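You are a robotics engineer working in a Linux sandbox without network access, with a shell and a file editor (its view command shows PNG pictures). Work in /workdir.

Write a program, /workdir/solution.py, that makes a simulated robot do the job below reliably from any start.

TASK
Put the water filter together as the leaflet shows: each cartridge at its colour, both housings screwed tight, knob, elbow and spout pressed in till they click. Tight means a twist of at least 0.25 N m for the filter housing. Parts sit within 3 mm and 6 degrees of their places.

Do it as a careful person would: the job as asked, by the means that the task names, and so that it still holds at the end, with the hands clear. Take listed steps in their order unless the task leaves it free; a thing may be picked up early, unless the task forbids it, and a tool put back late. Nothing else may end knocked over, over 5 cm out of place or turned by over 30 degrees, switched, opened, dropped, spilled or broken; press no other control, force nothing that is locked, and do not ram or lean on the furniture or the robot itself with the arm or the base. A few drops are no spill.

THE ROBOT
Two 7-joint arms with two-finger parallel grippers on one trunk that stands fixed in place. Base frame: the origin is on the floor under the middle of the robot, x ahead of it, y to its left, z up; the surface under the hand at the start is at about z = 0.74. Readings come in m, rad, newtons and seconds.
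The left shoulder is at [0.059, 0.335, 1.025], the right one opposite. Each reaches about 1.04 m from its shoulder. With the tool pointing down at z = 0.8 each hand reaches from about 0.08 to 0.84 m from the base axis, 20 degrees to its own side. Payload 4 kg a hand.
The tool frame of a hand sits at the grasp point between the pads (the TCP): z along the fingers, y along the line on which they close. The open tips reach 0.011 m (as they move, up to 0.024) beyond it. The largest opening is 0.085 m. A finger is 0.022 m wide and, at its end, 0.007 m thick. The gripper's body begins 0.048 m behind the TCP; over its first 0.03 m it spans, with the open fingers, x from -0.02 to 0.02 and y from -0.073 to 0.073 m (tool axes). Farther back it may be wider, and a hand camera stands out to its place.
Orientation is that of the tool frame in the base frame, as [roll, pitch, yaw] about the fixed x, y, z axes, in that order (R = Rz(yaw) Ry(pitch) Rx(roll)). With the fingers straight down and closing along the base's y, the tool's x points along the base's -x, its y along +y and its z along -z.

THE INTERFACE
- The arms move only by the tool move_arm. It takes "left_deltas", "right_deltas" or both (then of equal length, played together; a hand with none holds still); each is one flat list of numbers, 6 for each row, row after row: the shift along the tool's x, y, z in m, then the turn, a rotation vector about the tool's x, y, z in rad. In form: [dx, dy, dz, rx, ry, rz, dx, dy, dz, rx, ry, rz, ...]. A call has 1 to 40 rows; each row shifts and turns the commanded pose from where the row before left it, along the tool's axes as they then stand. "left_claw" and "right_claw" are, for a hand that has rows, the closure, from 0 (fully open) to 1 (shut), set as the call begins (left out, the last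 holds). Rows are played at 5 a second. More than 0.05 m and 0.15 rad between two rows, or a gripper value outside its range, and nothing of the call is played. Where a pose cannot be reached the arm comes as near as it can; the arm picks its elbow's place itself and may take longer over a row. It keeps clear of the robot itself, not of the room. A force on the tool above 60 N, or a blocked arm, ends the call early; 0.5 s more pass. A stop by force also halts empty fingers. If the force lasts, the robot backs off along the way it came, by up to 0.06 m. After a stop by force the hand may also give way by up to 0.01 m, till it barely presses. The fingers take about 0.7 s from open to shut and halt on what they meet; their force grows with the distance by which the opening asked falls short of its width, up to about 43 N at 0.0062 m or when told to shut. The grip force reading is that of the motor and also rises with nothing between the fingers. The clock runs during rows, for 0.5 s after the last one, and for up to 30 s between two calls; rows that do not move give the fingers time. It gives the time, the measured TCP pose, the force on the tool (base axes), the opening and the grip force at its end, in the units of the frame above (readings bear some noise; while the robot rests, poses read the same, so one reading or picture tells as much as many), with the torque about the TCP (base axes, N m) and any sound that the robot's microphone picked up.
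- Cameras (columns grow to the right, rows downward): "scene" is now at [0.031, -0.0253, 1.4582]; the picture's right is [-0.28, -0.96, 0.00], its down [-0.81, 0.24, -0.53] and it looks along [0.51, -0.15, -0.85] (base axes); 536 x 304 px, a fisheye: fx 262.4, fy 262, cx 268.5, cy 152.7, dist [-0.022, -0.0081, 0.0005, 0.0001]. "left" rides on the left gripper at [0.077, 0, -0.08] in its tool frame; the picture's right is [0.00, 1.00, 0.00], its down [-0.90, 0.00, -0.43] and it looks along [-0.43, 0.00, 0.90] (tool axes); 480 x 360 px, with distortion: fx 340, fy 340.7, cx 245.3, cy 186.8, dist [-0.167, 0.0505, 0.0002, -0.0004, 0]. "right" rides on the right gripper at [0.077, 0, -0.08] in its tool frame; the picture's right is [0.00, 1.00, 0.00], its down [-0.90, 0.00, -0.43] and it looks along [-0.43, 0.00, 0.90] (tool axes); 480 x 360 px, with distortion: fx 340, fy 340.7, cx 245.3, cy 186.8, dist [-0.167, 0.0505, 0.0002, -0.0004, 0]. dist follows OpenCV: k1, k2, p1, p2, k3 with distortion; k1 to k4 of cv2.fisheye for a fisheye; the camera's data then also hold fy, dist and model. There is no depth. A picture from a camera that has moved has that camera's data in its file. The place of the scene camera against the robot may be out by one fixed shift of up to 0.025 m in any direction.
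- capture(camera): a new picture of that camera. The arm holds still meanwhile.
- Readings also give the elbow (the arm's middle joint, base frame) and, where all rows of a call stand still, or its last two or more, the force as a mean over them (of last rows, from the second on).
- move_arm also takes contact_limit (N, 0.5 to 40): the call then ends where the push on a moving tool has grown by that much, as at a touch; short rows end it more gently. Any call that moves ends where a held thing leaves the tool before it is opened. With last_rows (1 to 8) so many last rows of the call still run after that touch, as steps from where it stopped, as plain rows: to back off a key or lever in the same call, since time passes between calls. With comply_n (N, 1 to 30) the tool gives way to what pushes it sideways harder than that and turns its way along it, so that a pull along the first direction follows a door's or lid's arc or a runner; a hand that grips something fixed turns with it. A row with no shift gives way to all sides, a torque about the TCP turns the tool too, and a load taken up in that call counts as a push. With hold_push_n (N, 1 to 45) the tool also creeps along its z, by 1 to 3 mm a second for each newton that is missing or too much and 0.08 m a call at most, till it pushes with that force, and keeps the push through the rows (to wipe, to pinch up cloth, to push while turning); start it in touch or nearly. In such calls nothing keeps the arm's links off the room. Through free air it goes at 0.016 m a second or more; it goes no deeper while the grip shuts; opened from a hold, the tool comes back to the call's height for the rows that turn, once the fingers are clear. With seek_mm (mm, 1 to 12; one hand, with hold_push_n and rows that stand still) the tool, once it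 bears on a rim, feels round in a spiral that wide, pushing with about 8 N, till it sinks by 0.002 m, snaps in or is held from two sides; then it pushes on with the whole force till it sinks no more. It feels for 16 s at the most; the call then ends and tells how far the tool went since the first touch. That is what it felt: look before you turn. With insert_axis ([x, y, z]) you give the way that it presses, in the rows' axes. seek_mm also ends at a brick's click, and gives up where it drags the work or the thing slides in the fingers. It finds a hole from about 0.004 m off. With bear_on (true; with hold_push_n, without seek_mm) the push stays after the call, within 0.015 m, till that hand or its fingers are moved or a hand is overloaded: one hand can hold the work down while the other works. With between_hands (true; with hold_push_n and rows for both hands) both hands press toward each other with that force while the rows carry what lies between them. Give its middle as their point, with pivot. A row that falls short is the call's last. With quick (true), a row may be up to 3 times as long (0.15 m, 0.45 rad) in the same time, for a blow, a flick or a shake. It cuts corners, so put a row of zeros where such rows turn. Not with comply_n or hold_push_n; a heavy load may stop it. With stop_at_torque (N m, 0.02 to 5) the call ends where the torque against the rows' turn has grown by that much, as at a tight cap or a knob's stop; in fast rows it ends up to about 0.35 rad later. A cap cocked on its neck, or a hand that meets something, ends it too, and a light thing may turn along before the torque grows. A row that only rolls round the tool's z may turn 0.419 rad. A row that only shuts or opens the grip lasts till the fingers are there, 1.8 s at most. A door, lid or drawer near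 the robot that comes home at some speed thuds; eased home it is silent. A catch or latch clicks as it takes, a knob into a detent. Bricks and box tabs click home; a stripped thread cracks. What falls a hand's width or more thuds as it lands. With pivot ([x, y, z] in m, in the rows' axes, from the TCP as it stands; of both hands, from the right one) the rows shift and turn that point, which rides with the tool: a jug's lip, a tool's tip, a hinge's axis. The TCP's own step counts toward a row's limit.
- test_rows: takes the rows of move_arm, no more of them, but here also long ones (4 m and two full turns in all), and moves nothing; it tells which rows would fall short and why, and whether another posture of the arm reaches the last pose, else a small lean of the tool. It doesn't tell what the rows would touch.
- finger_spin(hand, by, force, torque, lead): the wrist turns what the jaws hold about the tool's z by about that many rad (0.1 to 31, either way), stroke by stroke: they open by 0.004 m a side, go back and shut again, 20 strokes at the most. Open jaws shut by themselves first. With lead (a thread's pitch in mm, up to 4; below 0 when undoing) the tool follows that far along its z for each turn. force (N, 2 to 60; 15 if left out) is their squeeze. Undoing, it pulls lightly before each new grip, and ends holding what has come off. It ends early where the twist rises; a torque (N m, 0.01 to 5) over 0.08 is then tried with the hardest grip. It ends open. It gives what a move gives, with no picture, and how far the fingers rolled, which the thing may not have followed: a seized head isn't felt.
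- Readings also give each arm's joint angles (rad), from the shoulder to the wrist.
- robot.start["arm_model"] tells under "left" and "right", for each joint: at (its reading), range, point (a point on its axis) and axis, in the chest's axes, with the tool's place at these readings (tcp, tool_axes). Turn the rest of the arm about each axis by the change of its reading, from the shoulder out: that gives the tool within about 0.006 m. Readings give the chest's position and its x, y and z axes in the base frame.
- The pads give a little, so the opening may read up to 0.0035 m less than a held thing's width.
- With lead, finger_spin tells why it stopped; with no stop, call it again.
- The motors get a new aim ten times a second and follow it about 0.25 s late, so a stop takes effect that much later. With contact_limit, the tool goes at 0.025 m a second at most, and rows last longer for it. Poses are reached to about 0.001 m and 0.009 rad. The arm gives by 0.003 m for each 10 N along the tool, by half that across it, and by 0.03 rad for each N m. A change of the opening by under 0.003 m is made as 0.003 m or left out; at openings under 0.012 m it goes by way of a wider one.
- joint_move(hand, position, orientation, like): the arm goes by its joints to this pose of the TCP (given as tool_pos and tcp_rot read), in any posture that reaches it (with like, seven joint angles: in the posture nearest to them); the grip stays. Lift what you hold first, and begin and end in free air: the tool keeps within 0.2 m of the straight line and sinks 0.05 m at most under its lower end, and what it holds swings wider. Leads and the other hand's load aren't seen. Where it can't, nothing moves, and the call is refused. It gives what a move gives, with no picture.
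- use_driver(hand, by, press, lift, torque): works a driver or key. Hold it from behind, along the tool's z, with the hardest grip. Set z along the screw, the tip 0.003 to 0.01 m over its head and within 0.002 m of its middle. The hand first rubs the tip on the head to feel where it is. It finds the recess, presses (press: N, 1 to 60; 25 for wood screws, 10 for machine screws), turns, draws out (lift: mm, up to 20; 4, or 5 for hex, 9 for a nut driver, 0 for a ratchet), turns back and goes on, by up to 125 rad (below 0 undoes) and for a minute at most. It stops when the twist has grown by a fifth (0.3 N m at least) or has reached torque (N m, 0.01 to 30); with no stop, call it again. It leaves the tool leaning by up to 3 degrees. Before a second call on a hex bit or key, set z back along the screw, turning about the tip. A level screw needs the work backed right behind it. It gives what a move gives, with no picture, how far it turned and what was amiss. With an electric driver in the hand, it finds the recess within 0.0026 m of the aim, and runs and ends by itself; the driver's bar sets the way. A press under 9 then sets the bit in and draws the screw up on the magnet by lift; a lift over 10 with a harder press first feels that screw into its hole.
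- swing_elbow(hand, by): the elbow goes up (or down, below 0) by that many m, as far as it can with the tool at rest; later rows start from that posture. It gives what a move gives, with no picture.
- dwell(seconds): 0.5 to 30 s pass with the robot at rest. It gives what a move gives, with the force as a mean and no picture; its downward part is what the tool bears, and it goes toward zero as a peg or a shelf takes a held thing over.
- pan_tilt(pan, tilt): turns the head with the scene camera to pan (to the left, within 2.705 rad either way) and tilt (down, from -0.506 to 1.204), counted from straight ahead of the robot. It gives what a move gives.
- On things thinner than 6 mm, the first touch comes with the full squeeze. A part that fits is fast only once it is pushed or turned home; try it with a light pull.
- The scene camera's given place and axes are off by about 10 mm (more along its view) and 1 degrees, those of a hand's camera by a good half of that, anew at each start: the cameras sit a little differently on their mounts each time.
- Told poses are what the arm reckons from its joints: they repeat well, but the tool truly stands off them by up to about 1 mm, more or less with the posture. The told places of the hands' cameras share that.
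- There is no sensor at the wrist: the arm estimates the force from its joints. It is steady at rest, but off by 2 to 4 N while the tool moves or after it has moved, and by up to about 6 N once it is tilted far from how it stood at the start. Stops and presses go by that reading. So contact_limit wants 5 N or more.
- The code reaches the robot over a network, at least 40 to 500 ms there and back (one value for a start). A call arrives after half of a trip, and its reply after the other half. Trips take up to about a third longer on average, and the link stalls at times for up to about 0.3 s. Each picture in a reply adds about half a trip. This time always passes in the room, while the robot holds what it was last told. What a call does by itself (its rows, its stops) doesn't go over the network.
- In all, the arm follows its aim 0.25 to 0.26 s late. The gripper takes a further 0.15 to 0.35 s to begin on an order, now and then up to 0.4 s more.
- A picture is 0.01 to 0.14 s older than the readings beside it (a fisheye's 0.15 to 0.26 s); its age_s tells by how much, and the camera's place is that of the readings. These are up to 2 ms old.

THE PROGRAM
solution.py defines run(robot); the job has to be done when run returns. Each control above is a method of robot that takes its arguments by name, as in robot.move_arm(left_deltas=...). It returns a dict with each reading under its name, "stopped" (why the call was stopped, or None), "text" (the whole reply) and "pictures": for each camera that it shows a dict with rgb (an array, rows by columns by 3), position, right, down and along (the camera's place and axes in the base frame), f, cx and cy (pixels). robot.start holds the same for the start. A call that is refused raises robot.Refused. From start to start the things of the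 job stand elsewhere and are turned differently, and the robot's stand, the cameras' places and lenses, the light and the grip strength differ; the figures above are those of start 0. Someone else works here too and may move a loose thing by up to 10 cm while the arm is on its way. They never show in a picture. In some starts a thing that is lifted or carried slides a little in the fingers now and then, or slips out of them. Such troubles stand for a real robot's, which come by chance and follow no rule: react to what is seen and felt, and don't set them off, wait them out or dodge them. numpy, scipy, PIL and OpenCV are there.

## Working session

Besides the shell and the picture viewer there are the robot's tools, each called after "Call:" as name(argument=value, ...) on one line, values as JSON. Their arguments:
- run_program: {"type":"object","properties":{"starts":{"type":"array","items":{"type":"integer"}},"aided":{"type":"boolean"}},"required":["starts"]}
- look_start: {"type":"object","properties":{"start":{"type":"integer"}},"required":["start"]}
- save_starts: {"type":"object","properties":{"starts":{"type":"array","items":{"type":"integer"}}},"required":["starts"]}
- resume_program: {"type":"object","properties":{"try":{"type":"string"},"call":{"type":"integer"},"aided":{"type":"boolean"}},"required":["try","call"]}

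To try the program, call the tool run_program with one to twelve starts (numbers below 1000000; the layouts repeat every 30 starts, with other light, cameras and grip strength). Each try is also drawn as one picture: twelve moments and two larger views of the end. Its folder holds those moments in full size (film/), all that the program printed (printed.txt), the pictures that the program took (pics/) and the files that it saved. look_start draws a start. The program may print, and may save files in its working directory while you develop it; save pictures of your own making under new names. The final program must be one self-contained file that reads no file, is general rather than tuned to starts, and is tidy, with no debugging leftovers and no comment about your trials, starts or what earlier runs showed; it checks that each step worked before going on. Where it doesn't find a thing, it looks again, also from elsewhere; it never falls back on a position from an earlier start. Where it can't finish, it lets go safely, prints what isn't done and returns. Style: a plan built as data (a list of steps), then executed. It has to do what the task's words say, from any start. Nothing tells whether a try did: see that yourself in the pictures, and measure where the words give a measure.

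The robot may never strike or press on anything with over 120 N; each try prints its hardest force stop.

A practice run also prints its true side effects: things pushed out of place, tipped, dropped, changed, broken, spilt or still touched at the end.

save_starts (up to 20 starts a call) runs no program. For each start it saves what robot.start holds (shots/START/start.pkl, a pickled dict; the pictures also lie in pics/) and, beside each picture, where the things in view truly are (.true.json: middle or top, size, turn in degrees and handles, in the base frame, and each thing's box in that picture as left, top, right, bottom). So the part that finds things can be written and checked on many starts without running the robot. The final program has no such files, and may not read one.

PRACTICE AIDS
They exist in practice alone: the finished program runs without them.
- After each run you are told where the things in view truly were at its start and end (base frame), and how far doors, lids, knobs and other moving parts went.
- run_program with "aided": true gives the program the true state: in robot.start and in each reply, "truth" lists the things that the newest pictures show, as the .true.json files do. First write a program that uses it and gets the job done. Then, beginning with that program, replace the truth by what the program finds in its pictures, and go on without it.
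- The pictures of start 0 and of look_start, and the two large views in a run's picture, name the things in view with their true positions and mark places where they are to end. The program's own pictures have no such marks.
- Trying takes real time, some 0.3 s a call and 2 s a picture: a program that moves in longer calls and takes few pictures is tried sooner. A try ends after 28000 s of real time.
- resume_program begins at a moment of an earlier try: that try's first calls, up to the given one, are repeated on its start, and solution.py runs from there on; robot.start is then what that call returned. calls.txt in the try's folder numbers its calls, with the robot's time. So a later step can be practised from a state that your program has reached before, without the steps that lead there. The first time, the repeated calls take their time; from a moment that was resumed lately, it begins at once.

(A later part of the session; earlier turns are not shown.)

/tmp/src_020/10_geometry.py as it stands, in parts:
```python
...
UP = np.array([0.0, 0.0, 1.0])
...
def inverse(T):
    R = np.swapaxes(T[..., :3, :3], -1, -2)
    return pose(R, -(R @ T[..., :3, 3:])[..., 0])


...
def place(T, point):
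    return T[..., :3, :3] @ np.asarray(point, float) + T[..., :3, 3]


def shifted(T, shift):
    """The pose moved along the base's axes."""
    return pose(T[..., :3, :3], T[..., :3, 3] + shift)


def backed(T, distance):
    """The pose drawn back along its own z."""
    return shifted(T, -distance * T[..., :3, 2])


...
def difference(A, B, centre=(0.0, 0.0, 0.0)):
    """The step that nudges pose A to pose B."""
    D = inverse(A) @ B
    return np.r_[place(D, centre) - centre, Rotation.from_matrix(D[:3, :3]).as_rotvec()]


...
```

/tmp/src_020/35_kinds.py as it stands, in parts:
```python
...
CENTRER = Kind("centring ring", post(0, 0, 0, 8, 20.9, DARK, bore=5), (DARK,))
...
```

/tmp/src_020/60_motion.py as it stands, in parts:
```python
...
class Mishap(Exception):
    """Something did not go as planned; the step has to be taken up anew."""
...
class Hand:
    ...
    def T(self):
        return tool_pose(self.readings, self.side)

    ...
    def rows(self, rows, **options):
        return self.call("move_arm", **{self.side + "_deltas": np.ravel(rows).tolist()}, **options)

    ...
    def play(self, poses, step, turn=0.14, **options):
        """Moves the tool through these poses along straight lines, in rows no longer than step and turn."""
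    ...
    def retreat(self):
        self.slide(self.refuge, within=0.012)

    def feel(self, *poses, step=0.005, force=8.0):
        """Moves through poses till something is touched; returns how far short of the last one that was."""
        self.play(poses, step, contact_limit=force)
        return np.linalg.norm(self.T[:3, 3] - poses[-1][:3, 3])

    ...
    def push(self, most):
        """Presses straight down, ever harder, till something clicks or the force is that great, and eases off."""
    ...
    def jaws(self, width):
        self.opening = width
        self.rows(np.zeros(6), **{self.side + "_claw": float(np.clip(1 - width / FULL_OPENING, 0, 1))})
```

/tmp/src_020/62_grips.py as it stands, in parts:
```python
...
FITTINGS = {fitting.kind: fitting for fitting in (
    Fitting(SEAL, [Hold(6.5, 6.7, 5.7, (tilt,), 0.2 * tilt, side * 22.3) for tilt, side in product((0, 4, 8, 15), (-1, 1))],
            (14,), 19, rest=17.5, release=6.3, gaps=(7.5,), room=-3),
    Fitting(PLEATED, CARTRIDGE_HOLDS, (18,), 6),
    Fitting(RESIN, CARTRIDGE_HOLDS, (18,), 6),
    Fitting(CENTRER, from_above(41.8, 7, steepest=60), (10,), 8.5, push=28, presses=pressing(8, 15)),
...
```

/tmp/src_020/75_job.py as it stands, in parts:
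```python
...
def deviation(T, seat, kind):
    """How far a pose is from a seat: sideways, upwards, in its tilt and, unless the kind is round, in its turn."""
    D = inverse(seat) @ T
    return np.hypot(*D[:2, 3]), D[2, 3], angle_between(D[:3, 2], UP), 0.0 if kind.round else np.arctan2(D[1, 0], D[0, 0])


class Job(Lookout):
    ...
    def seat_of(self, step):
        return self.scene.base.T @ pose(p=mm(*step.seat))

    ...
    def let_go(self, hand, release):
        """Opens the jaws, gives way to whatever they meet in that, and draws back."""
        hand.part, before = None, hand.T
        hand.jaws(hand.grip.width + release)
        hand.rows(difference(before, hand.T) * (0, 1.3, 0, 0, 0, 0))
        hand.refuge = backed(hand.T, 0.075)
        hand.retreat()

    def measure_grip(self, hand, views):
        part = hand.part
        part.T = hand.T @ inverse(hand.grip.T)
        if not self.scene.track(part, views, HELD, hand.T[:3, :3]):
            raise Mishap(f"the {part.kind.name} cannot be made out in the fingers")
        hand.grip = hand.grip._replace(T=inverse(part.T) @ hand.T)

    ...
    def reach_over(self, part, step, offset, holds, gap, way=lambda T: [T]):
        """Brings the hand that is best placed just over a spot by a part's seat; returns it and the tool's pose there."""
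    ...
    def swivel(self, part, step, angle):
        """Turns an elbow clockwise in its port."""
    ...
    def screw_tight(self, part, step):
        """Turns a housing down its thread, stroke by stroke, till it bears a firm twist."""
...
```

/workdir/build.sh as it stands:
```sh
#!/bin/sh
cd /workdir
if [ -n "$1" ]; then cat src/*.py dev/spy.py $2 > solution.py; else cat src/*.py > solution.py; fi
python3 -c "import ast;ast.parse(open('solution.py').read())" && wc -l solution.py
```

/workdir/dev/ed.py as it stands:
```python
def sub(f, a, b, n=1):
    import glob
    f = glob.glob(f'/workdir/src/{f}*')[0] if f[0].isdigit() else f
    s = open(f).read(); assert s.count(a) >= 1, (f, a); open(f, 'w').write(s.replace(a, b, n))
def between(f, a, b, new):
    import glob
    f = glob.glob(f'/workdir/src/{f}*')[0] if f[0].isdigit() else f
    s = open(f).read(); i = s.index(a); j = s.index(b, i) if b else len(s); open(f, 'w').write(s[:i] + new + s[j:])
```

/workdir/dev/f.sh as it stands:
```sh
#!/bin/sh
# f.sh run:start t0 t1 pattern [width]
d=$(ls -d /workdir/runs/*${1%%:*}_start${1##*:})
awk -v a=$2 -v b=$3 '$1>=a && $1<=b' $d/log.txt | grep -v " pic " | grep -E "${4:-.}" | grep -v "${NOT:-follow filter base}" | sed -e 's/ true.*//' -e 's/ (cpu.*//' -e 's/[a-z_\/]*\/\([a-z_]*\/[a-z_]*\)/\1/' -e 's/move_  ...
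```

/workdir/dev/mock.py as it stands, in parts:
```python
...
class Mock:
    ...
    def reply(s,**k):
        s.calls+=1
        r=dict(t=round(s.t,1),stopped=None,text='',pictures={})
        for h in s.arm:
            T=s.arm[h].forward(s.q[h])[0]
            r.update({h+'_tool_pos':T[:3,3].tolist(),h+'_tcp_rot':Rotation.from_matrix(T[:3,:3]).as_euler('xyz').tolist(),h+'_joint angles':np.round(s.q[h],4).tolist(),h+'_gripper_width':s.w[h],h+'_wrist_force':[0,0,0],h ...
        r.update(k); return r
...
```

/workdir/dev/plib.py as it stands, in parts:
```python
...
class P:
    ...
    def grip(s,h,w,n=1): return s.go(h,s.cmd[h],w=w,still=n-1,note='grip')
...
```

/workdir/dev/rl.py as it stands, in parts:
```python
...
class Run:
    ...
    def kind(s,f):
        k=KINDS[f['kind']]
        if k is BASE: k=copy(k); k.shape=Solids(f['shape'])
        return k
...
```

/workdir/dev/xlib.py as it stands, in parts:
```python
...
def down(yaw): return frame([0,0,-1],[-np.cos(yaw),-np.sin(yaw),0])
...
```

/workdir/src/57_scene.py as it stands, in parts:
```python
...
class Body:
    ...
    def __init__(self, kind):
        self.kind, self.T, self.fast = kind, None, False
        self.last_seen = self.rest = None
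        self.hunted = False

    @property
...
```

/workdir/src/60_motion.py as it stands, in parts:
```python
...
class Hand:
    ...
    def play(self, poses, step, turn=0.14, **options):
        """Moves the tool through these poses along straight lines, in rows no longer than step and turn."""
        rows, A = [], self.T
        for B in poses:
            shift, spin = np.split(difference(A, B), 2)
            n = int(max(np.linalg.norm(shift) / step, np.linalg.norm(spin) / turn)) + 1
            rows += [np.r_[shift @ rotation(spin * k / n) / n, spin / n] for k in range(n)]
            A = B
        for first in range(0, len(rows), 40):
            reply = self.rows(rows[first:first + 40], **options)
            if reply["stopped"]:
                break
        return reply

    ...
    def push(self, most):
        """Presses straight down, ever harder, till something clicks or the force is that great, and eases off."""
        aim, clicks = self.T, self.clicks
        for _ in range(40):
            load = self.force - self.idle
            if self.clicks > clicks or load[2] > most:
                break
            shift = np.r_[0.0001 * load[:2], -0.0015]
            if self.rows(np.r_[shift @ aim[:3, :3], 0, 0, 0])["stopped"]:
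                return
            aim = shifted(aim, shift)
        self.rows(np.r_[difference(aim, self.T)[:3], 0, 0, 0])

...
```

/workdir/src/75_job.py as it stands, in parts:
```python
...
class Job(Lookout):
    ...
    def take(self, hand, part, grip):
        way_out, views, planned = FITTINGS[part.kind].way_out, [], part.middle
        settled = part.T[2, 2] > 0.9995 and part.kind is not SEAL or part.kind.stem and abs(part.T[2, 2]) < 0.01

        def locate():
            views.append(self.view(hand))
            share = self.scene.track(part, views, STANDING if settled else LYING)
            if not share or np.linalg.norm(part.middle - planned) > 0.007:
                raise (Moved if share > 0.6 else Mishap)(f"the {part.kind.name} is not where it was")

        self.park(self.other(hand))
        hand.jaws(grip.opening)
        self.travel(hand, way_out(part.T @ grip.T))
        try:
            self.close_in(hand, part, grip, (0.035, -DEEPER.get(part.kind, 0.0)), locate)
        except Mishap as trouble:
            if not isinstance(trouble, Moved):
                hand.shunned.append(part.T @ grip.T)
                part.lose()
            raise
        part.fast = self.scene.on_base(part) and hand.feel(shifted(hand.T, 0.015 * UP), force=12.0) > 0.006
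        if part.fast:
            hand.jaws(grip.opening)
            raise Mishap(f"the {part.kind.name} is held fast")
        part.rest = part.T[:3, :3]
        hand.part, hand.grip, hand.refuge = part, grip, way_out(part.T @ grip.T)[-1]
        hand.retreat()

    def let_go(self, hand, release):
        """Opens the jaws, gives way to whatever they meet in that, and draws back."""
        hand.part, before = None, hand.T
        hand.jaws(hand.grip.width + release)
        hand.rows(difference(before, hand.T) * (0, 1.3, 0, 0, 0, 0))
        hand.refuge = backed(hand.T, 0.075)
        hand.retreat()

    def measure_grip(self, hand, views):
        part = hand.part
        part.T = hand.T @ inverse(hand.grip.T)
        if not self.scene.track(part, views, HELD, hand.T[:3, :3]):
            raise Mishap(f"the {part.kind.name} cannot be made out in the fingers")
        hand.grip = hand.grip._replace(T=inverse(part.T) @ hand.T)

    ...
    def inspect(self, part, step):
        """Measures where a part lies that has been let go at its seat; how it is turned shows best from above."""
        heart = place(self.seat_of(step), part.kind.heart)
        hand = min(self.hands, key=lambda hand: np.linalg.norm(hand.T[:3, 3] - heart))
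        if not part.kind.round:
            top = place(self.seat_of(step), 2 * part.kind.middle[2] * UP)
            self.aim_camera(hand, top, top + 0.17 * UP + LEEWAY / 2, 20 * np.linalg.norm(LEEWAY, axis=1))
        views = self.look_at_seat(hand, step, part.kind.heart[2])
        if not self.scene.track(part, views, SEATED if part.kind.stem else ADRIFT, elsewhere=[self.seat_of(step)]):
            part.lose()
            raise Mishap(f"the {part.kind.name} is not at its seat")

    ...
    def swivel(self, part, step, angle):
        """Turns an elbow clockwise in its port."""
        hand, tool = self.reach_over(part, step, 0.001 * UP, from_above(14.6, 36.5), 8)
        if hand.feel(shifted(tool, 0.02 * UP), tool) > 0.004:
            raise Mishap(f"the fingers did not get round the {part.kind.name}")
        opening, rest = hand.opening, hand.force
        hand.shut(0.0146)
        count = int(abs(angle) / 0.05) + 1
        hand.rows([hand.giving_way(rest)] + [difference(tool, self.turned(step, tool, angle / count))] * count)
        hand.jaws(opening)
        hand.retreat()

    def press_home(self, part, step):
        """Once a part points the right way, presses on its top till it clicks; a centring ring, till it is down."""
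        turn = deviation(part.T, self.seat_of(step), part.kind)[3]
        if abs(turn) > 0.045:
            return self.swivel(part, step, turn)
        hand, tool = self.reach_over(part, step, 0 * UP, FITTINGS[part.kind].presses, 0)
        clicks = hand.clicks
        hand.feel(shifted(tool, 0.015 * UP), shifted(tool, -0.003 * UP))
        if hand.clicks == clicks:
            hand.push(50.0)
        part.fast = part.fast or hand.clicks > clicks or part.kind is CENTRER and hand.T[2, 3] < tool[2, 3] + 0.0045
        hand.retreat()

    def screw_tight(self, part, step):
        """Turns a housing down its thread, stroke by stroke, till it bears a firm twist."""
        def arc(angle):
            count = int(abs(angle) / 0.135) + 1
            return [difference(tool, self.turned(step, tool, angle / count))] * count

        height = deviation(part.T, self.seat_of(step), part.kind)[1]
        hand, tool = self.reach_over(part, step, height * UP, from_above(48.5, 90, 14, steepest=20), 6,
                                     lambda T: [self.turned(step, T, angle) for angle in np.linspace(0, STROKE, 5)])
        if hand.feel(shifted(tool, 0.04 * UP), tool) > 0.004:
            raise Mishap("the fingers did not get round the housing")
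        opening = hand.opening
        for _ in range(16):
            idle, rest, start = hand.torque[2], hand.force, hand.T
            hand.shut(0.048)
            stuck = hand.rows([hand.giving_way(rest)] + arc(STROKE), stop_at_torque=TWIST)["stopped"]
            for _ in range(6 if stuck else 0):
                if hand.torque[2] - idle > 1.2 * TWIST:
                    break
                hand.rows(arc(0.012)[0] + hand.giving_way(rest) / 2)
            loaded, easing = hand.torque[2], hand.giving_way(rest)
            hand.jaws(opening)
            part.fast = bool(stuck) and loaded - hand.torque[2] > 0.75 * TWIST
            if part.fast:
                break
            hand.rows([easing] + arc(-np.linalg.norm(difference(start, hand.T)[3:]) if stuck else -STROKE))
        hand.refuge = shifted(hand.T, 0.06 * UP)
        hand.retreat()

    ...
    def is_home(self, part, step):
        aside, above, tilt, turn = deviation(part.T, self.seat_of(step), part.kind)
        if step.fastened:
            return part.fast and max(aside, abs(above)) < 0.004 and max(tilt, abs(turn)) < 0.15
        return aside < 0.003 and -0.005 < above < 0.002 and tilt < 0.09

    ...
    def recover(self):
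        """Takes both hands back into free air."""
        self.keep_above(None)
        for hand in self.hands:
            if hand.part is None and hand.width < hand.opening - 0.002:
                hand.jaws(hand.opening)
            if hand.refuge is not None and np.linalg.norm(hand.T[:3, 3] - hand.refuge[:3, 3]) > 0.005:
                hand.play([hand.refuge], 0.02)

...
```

```bash
cd /workdir/dev; python3 - <<'E'
from ed import *
between('75','    def let_go(','    def measure_grip(','''    def let_go(self, hand, release):
        """Opens the jaws, gives way to whatever they meet in that, and draws back, clear of what a ring lies round."""
        outwards = -0.1 * place(inverse(hand.grip.T), hand.part.kind.middle)[1]
        hand.part, before = None, hand.T
        hand.jaws(hand.grip.width + release)
        hand.rows([0, 1.3 * difference(before, hand.T)[1] + outwards, 0, 0, 0, 0])
        hand.refuge = backed(hand.T, 0.075)
        hand.feel(backed(hand.T, 0.024))
        hand.retreat()

''')
sub('75','hand.play([hand.refuge], 0.02)','hand.play([hand.refuge], 0.006)')
sub('75','''            if not share or np.linalg.norm(part.middle - planned) > 0.007:
                raise (Moved if share > 0.6 else Mishap)(f"the {part.kind.name} is not where it was")''',
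'''            moved = np.linalg.norm(part.middle - planned)
            if not share or moved > 0.007:
                raise (Moved if share > 0.6 and moved < 0.012 else Mishap)(f"the {part.kind.name} is not where it was")''')
sub('75','return part.fast and max(aside, abs(above)) < 0.004 and max(tilt, abs(turn)) < 0.15',
         'return part.fast and aside < 0.007 and above < 0.004 and max(tilt, abs(turn)) < 0.15')
sub('75','''        if not part.kind.round:
            top = place(''','''        if not part.kind.round and step.finish:
            top = place(''')
between('75','    def press_home(','    def screw_tight(','''    def press_home(self, part, step):
        """Once a part points the right way, presses on its top till it clicks; a centring ring, till it is down.

        What is measured of a part's turn after it has been swivelled is as much the camera's error as its own.
        """
        turn = deviation(part.T, self.seat_of(step), part.kind)[3] * (0.5 if part.swivelled else 1.0)
        if abs(turn) > 0.045:
            return self.swivel(part, step, turn)
        hand, tool = self.reach_over(part, step, 0 * UP, FITTINGS[part.kind].presses, 0)
        clicks = hand.clicks
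        hand.feel(shifted(tool, 0.015 * UP), shifted(tool, -0.003 * UP))
        for force in 40.0, 52.0:
            if hand.clicks == clicks:
                hand.push(force)
            if hand.clicks > clicks or part.kind is CENTRER and hand.T[2, 3] < tool[2, 3] + 0.0045:
                part.fast = True
                break
        hand.retreat()

''')
sub('75','''        hand.jaws(opening)
        hand.retreat()

    def press_home''','''        hand.jaws(opening)
        part.swivelled = True
        hand.retreat()

    def press_home''')
sub('75','        part.rest = part.T[:3, :3]\n','        part.rest, part.swivelled = part.T[:3, :3], False\n')
sub('57','        self.hunted = False\n','        self.hunted = self.swivelled = False\n')
sub('60','''            if reply["stopped"]:
                raise Mishap(f"the {self.side} arm was stopped: {reply['stopped']}")
            error''','''            if reply["stopped"] and (self.part or "left the tool" not in reply["stopped"]):
                raise Mishap(f"the {self.side} arm was stopped: {reply['stopped']}")
            error''')
sub('60','''        aim, clicks = self.T, self.clicks
        for _ in range(40):
            load = self.force - self.idle
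            if self.clicks > clicks or load[2] > most:''','''        aim, clicks, width = self.T, self.clicks, self.width
        for _ in range(40):
            load = self.force - self.idle
            if self.clicks > clicks or load[2] > most or self.width < width - 0.002:''')
E
cd ..; dev/f.sh 020:230 1245 1270 "#|follow swan" 150 | tail -12;  dev/f.sh 020:217 405 426 "#" 150 | tail -14; sed -n 60,171p src/55_search.py
```

```text
1252.6 # 616 insert/push R 1 | p 111.4 33.2 102.4 | F -3.8 -0.7 22.2 | w 8.0 g57 
1253.4 # 617 insert/push R 1 | p 111.1 33.3 101.6 | F -3.5 -0.5 23.1 | w 8.0 g56 HEARD snap
1254.2 # 618 insert/push R 1 | p 111.1 33.1 101.7 | F -2.4 0.1 6.1 | w 8.0 g57 
1255.7 # 619 let_go/jaws R 1 right_claw=0.79 | p 111.2 33.3 101.5 | F -2.3 0.9 0.6 | w 17.3 g0 
1256.5 # 620 insert/let_go R 1 | p 111.2 33.2 101.7 | F -2.1 0.8 0.4 | w 17.3 g0 
1257.7 # 621 slide R 3 | p 130.9 82.2 152.2 | F -2.3 0.0 -2.1 | w 17.3 g0 
1261.8 # 622 travel/swing R joint | p 73.3 37.1 239.1 | F -2.1 -0.4 -1.7 | w 17.3 g0 
1261.8 swan neck spout inspect [141, 142] share 0.79 n 66 moved 0.3 1.1 -2.9 2.2deg ERR 0.8 0.2 -4.4 tilt 2.1/0 yaw -1.0
1261.8 swan neck spout inspect [141, 142] share 0.82 n 63 moved 0.2 0.2 -4.4 3.1deg ERR 0.7 -0.3 -5.2 tilt 2.2/0 yaw -1.3
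1266.4 # 625 travel/swing R joint | p 73.6 37.6 238.5 | F -1.8 -0.9 -1.0 | w 17.3 g0 
1266.4 swan neck spout inspect [143, 144] share 0.79 n 61 moved 0.0 -0.0 0.2 0.1deg ERR 0.8 -0.2 -4.5 tilt 2.2/0 yaw -1.4
1266.4 swan neck spout inspect [143, 144] share 0.79 n 69 moved 0.3 0.8 -1.3 2.4deg ERR 0.6 0.4 -1.7 tilt 1.8/0 yaw -0.6
 414.6 # 193 press_home/push R 1 | p -45.2 8.8 173.4 | F -0.4 -0.9 11.0 | w 15.1 g0 
 415.4 # 194 press_home/push R 1 | p -45.1 8.8 173.3 | F -0.5 -0.9 12.3 | w 15.1 g0 
 416.3 # 195 press_home/push R 1 | p -45.1 8.7 173.3 | F -0.8 -1.3 14.6 | w 15.1 g0 
 417.2 # 196 press_home/push R 1 | p -45.0 8.8 173.3 | F -1.0 -1.5 16.0 | w 15.1 g1 
 418.1 # 197 press_home/push R 1 | p -44.9 8.7 173.2 | F -1.6 -1.1 18.3 | w 15.1 g0 
 418.9 # 198 press_home/push R 1 | p -45.0 8.8 173.2 | F -0.8 -0.9 19.2 | w 15.1 g0 
 419.8 # 199 press_home/push R 1 | p -44.8 8.7 173.2 | F 0.3 -0.7 20.9 | w 15.1 g1 
 420.7 # 200 press_home/push R 1 | p -44.7 8.6 173.1 | F -0.7 -1.4 23.5 | w 15.1 g1 
 421.6 # 201 press_home/push R 1 | p -44.8 8.5 173.4 | F -1.5 -1.9 27.2 | w 15.6 g1 
 422.4 # 202 press_home/push R 1 | p -44.7 8.5 173.4 | F -1.6 -2.1 27.0 | w 15.6 g1 
 423.4 # 203 press_home/push R 1 | p -44.9 8.6 173.4 | F -0.5 -1.8 28.2 | w 15.6 g1 
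 424.3 # 204 press_home/push R 1 | p -44.8 8.6 173.1 | F -0.7 -2.0 29.5 | w 15.6 g1 
 425.2 # 205 press_home/push R 1 | p -44.7 8.6 173.2 | F -3.0 -2.2 39.6 | w 15.6 g1 
 426.0 # 206 press_home/push R 1 | p -44.7 8.6 173.2 | F -1.0 -2.4 34.3 | w 15.6 g1 
        fit = evidence.probe(spots, lambda view, rows: spots[rows, None], colour, probes[:, 3].mean(), 0.004)[:, 0]
        best = distinct(spots, fit, 0.006, 200)
        odds = np.exp(10 * fit[best])
        spots = spots[chance.choice(best, count, p=odds / odds.sum())]
        lean = np.zeros(count) if kind.flat else chance.choice([0, 1, 1, 1, *chance.uniform(0, 2, 4)], count)
        R = any_turns(count, chance) @ about(0, lean * np.pi / 2) @ any_turns(count, chance)
        out.append(pose(R, spots - (R @ probes[chance.integers(len(probes), size=count), :3, None])[..., 0]))
    return np.concatenate(out)


def clearance(kind, T, ground):
    """How far a thing hovers over the ground at each pose; below zero where it sinks in."""
    return (ground.distance(apply(T, kind.bearing[:, :3]), 0.035) - kind.bearing[:, 3]).min(axis=-1)


def search(kind, evidence, T, ground, chance, most=5, slack=0.0015):
    """Breeds guessed poses into the few that agree best with the pictures and rest on the ground; flat things, beside it."""
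    size = np.linalg.norm(kind.probes[:, :3] - kind.heart, axis=1).max() + 0.005

    def rated(T, loose):
        gap = clearance(kind, T, ground) if ground else 0.0
        return evidence.agreement(kind, T, loose) - 15 * np.maximum((-gap if kind.flat else np.abs(gap)) - loose, 0)

    if kind.flat:
        T[:, 2, 3] = TABLE_HEIGHT
    T = T[np.argsort(-evidence.agreement(kind, T, 0.008, False))[:1500]]
    score = rated(T, 0.008)
    for step, keep in zip(np.geomspace(0.008, 0.0008, 18), np.geomspace(80, most, 18).astype(int)):
        marks = np.c_[place(T, kind.heart), 0.015 * T[:, :3, 2], (0 if kind.round else 0.015) * T[:, :3, 0]]
        T = np.repeat(T[distinct(marks, score, 0.01, keep)][:, None], 200 // keep + 3, axis=1)
        change = chance.normal(size=T.shape[:2] + (6,)) * step * chance.uniform(0.2, 1.2, T.shape[:2] + (1,))
        change *= (chance.random(change.shape) < 0.6) * ([1, 1, 0, 0, 0, 1] if kind.flat else 1)
        change[:, -1, 3:] *= 1 if kind.flat else 2 * size / step
        change[:, 0] = 0
        R = rotation(change[..., 3:] / size) @ T[..., :3, :3]
        T = pose(R, place(T, kind.heart) + change[..., :3] - R @ kind.heart)
        score = rated(T.reshape(-1, 4, 4), max(step, slack)).reshape(T.shape[:2])
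        T, score = T[np.arange(len(T)), score.argmax(axis=1)], score.max(axis=1)
    order = np.argsort(-score)
    return T[order], score[order]


ADRIFT, RESTING = (0.004, 0.004, 0.004, 0.15, 0.15, 0.15), (0.004, 0.004, 0.0002, 0.002, 0.002, 0.15)
SLIDING, HELD = (0.002, 0.002, 1e-6, 1e-6, 1e-6, 0.01), (0.003, 0.0015, 0.003, 0.04, 0.1, 0.06)
LYING, STANDING = (0.002, 0.002, 0.0008, 0.04, 0.04, 0.06), (0.002, 0.002, 0.0008, 0.004, 0.004, 0.06)
SEATED = 0.002, 0.002, 0.003, 0.03, 0.03, 0.15
NEAR, FAR = (5, 4, 3, 2, 2), (12, 9, 6, 4, 3, 2)


class Fit:
    """A pose fitted to the edges in some views; spread tells how far it may shift and turn about the axes.

    Its share is that of the edges which were found in all the views, its latest that in the last view.
    """

    def __init__(self, kind, T, views, others, spread, reaches=NEAR, axes=None):
        self.T, self.share, self.found, self.latest = T, 0.0, 0.0, 0.0
        pivot = pose(axes, place(T, kind.middle))
        rest, x = inverse(pivot) @ T, np.zeros(6)

        def residuals(x):
            moved = nudged(pivot, x) @ rest
            return np.concatenate([match.residuals(moved) for match in matches])

        for reach in reaches:
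            matches = [Match(view, kind.shape, nudged(pivot, x) @ rest, others, reach) for view in views]
            if sum(len(match.sure) for match in matches) < 8:
                return
            x = least_squares(residuals, np.concatenate([match.weights for match in matches]), x, spread, reach / 2)
        hits = np.concatenate([match.sure for match in matches]) * (np.abs(residuals(x)) < 1.2)
        trust = np.concatenate([match.trust for match in matches])
        self.T, self.share, self.found = nudged(pivot, x) @ rest, hits @ trust / trust.sum(), hits.sum()
        last = len(hits) - len(matches[-1].sure)
        self.latest = (hits[last:].sum() + 3 * self.share) / (len(hits) - last + 3)


def follow(kind, T, views, others, spread, chance, axes=None):
    """The best of the fits from a pose and from those poses round it that agree best with the views."""
    pivot = pose(axes, place(T, kind.middle))
    guess = nudged(pivot, chance.normal(size=(1500, 6)) * spread) @ inverse(pivot) @ T
    score = Evidence(views, []).agreement(kind, guess, 0.0015)
    starts = [(T, FAR)] + [(t, NEAR) for t in (T, *guess[np.argsort(-score)[:2]])]
    return max((Fit(kind, t, views, others, spread, reaches, axes) for t, reaches in starts),
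               key=lambda fit: fit.share - 0.025 * np.linalg.norm(difference(pivot, fit.T @ inverse(T) @ pivot) / spread))


def calibrate(views, base, board, reaches):
    """Fits the cameras' mounts, the base and the board to the edges of these two."""
    cameras = list({id(view.camera): view.camera for view in views}.values())
    x = np.r_[np.zeros(6), np.ravel([difference(np.eye(4), camera.correction) for camera in cameras])]
    spread = np.r_[np.tile([0.02, 0.02, 0.05], 2), np.tile([0.006] * 3 + [0.01] * 3, len(cameras))]

    def poses(x):
        mounts = {id(camera): nudged(np.eye(4), step) for camera, step in zip(cameras, x[6:].reshape(-1, 6))}
        return nudged(base, [*x[:2], 0, 0, 0, x[2]]), nudged(board, [*x[3:5], 0, 0, 0, x[5]]), mounts

    def residuals(x):
        *things, mounts = poses(x)
        return np.concatenate([match.residuals(things[k], match.view.told @ mounts[id(match.view.camera)])
                               for k, match in matches])

    for reach in reaches:
        at_base, at_board, _ = poses(x)
        matches = [(0, Match(view, BASE.shape, at_base, BOARD.shape.at(at_board), reach)) for view in views]
        matches += [(1, Match(view, BOARD.shape, at_board, BASE.shape.at(at_base), reach)) for view in views]
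        x = least_squares(residuals, np.concatenate([match.weights for _, match in matches]), x, spread, reach / 2)
        for camera in cameras:
            camera.correction = poses(x)[2][id(camera)]
    found = np.concatenate([match.sure for _, match in matches]) * (np.abs(residuals(x)) < 1.0)
    return *poses(x)[:2], found.mean()
```

```bash
cd /workdir; export OMP_NUM_THREADS=1 OPENBLAS_NUM_THREADS=1; ./build.sh dev; (timeout 500 python3 dev/dry2.py 10 16 > /tmp/d1.txt 2>&1 &  timeout 500 python3 dev/dry2.py 22 0 > /tmp/d2.txt 2>&1; wait); tail -8 /tmp/d1.txt /tmp/d2.txt
```

```text
2323 solution.py
tail: option used in invalid context -- 8
```

```bash
cd /workdir; for f in /tmp/d1.txt /tmp/d2.txt; do tail -n 8 $f | cut -c1-200; done
```

```text
16 true_up looked
end 908.5 calls 487 pics 132 cpu 50
16 t 908 calls 355
10 true_up looked
end 930.7 calls 501 pics 135 cpu 66
10 t 931 calls 366
22 true_up looked
end 922.5 calls 504 pics 132 cpu 61
22 t 922 calls 372
0 true_up looked
end 995.4 calls 520 pics 135 cpu 72
0 t 995 calls 385
```

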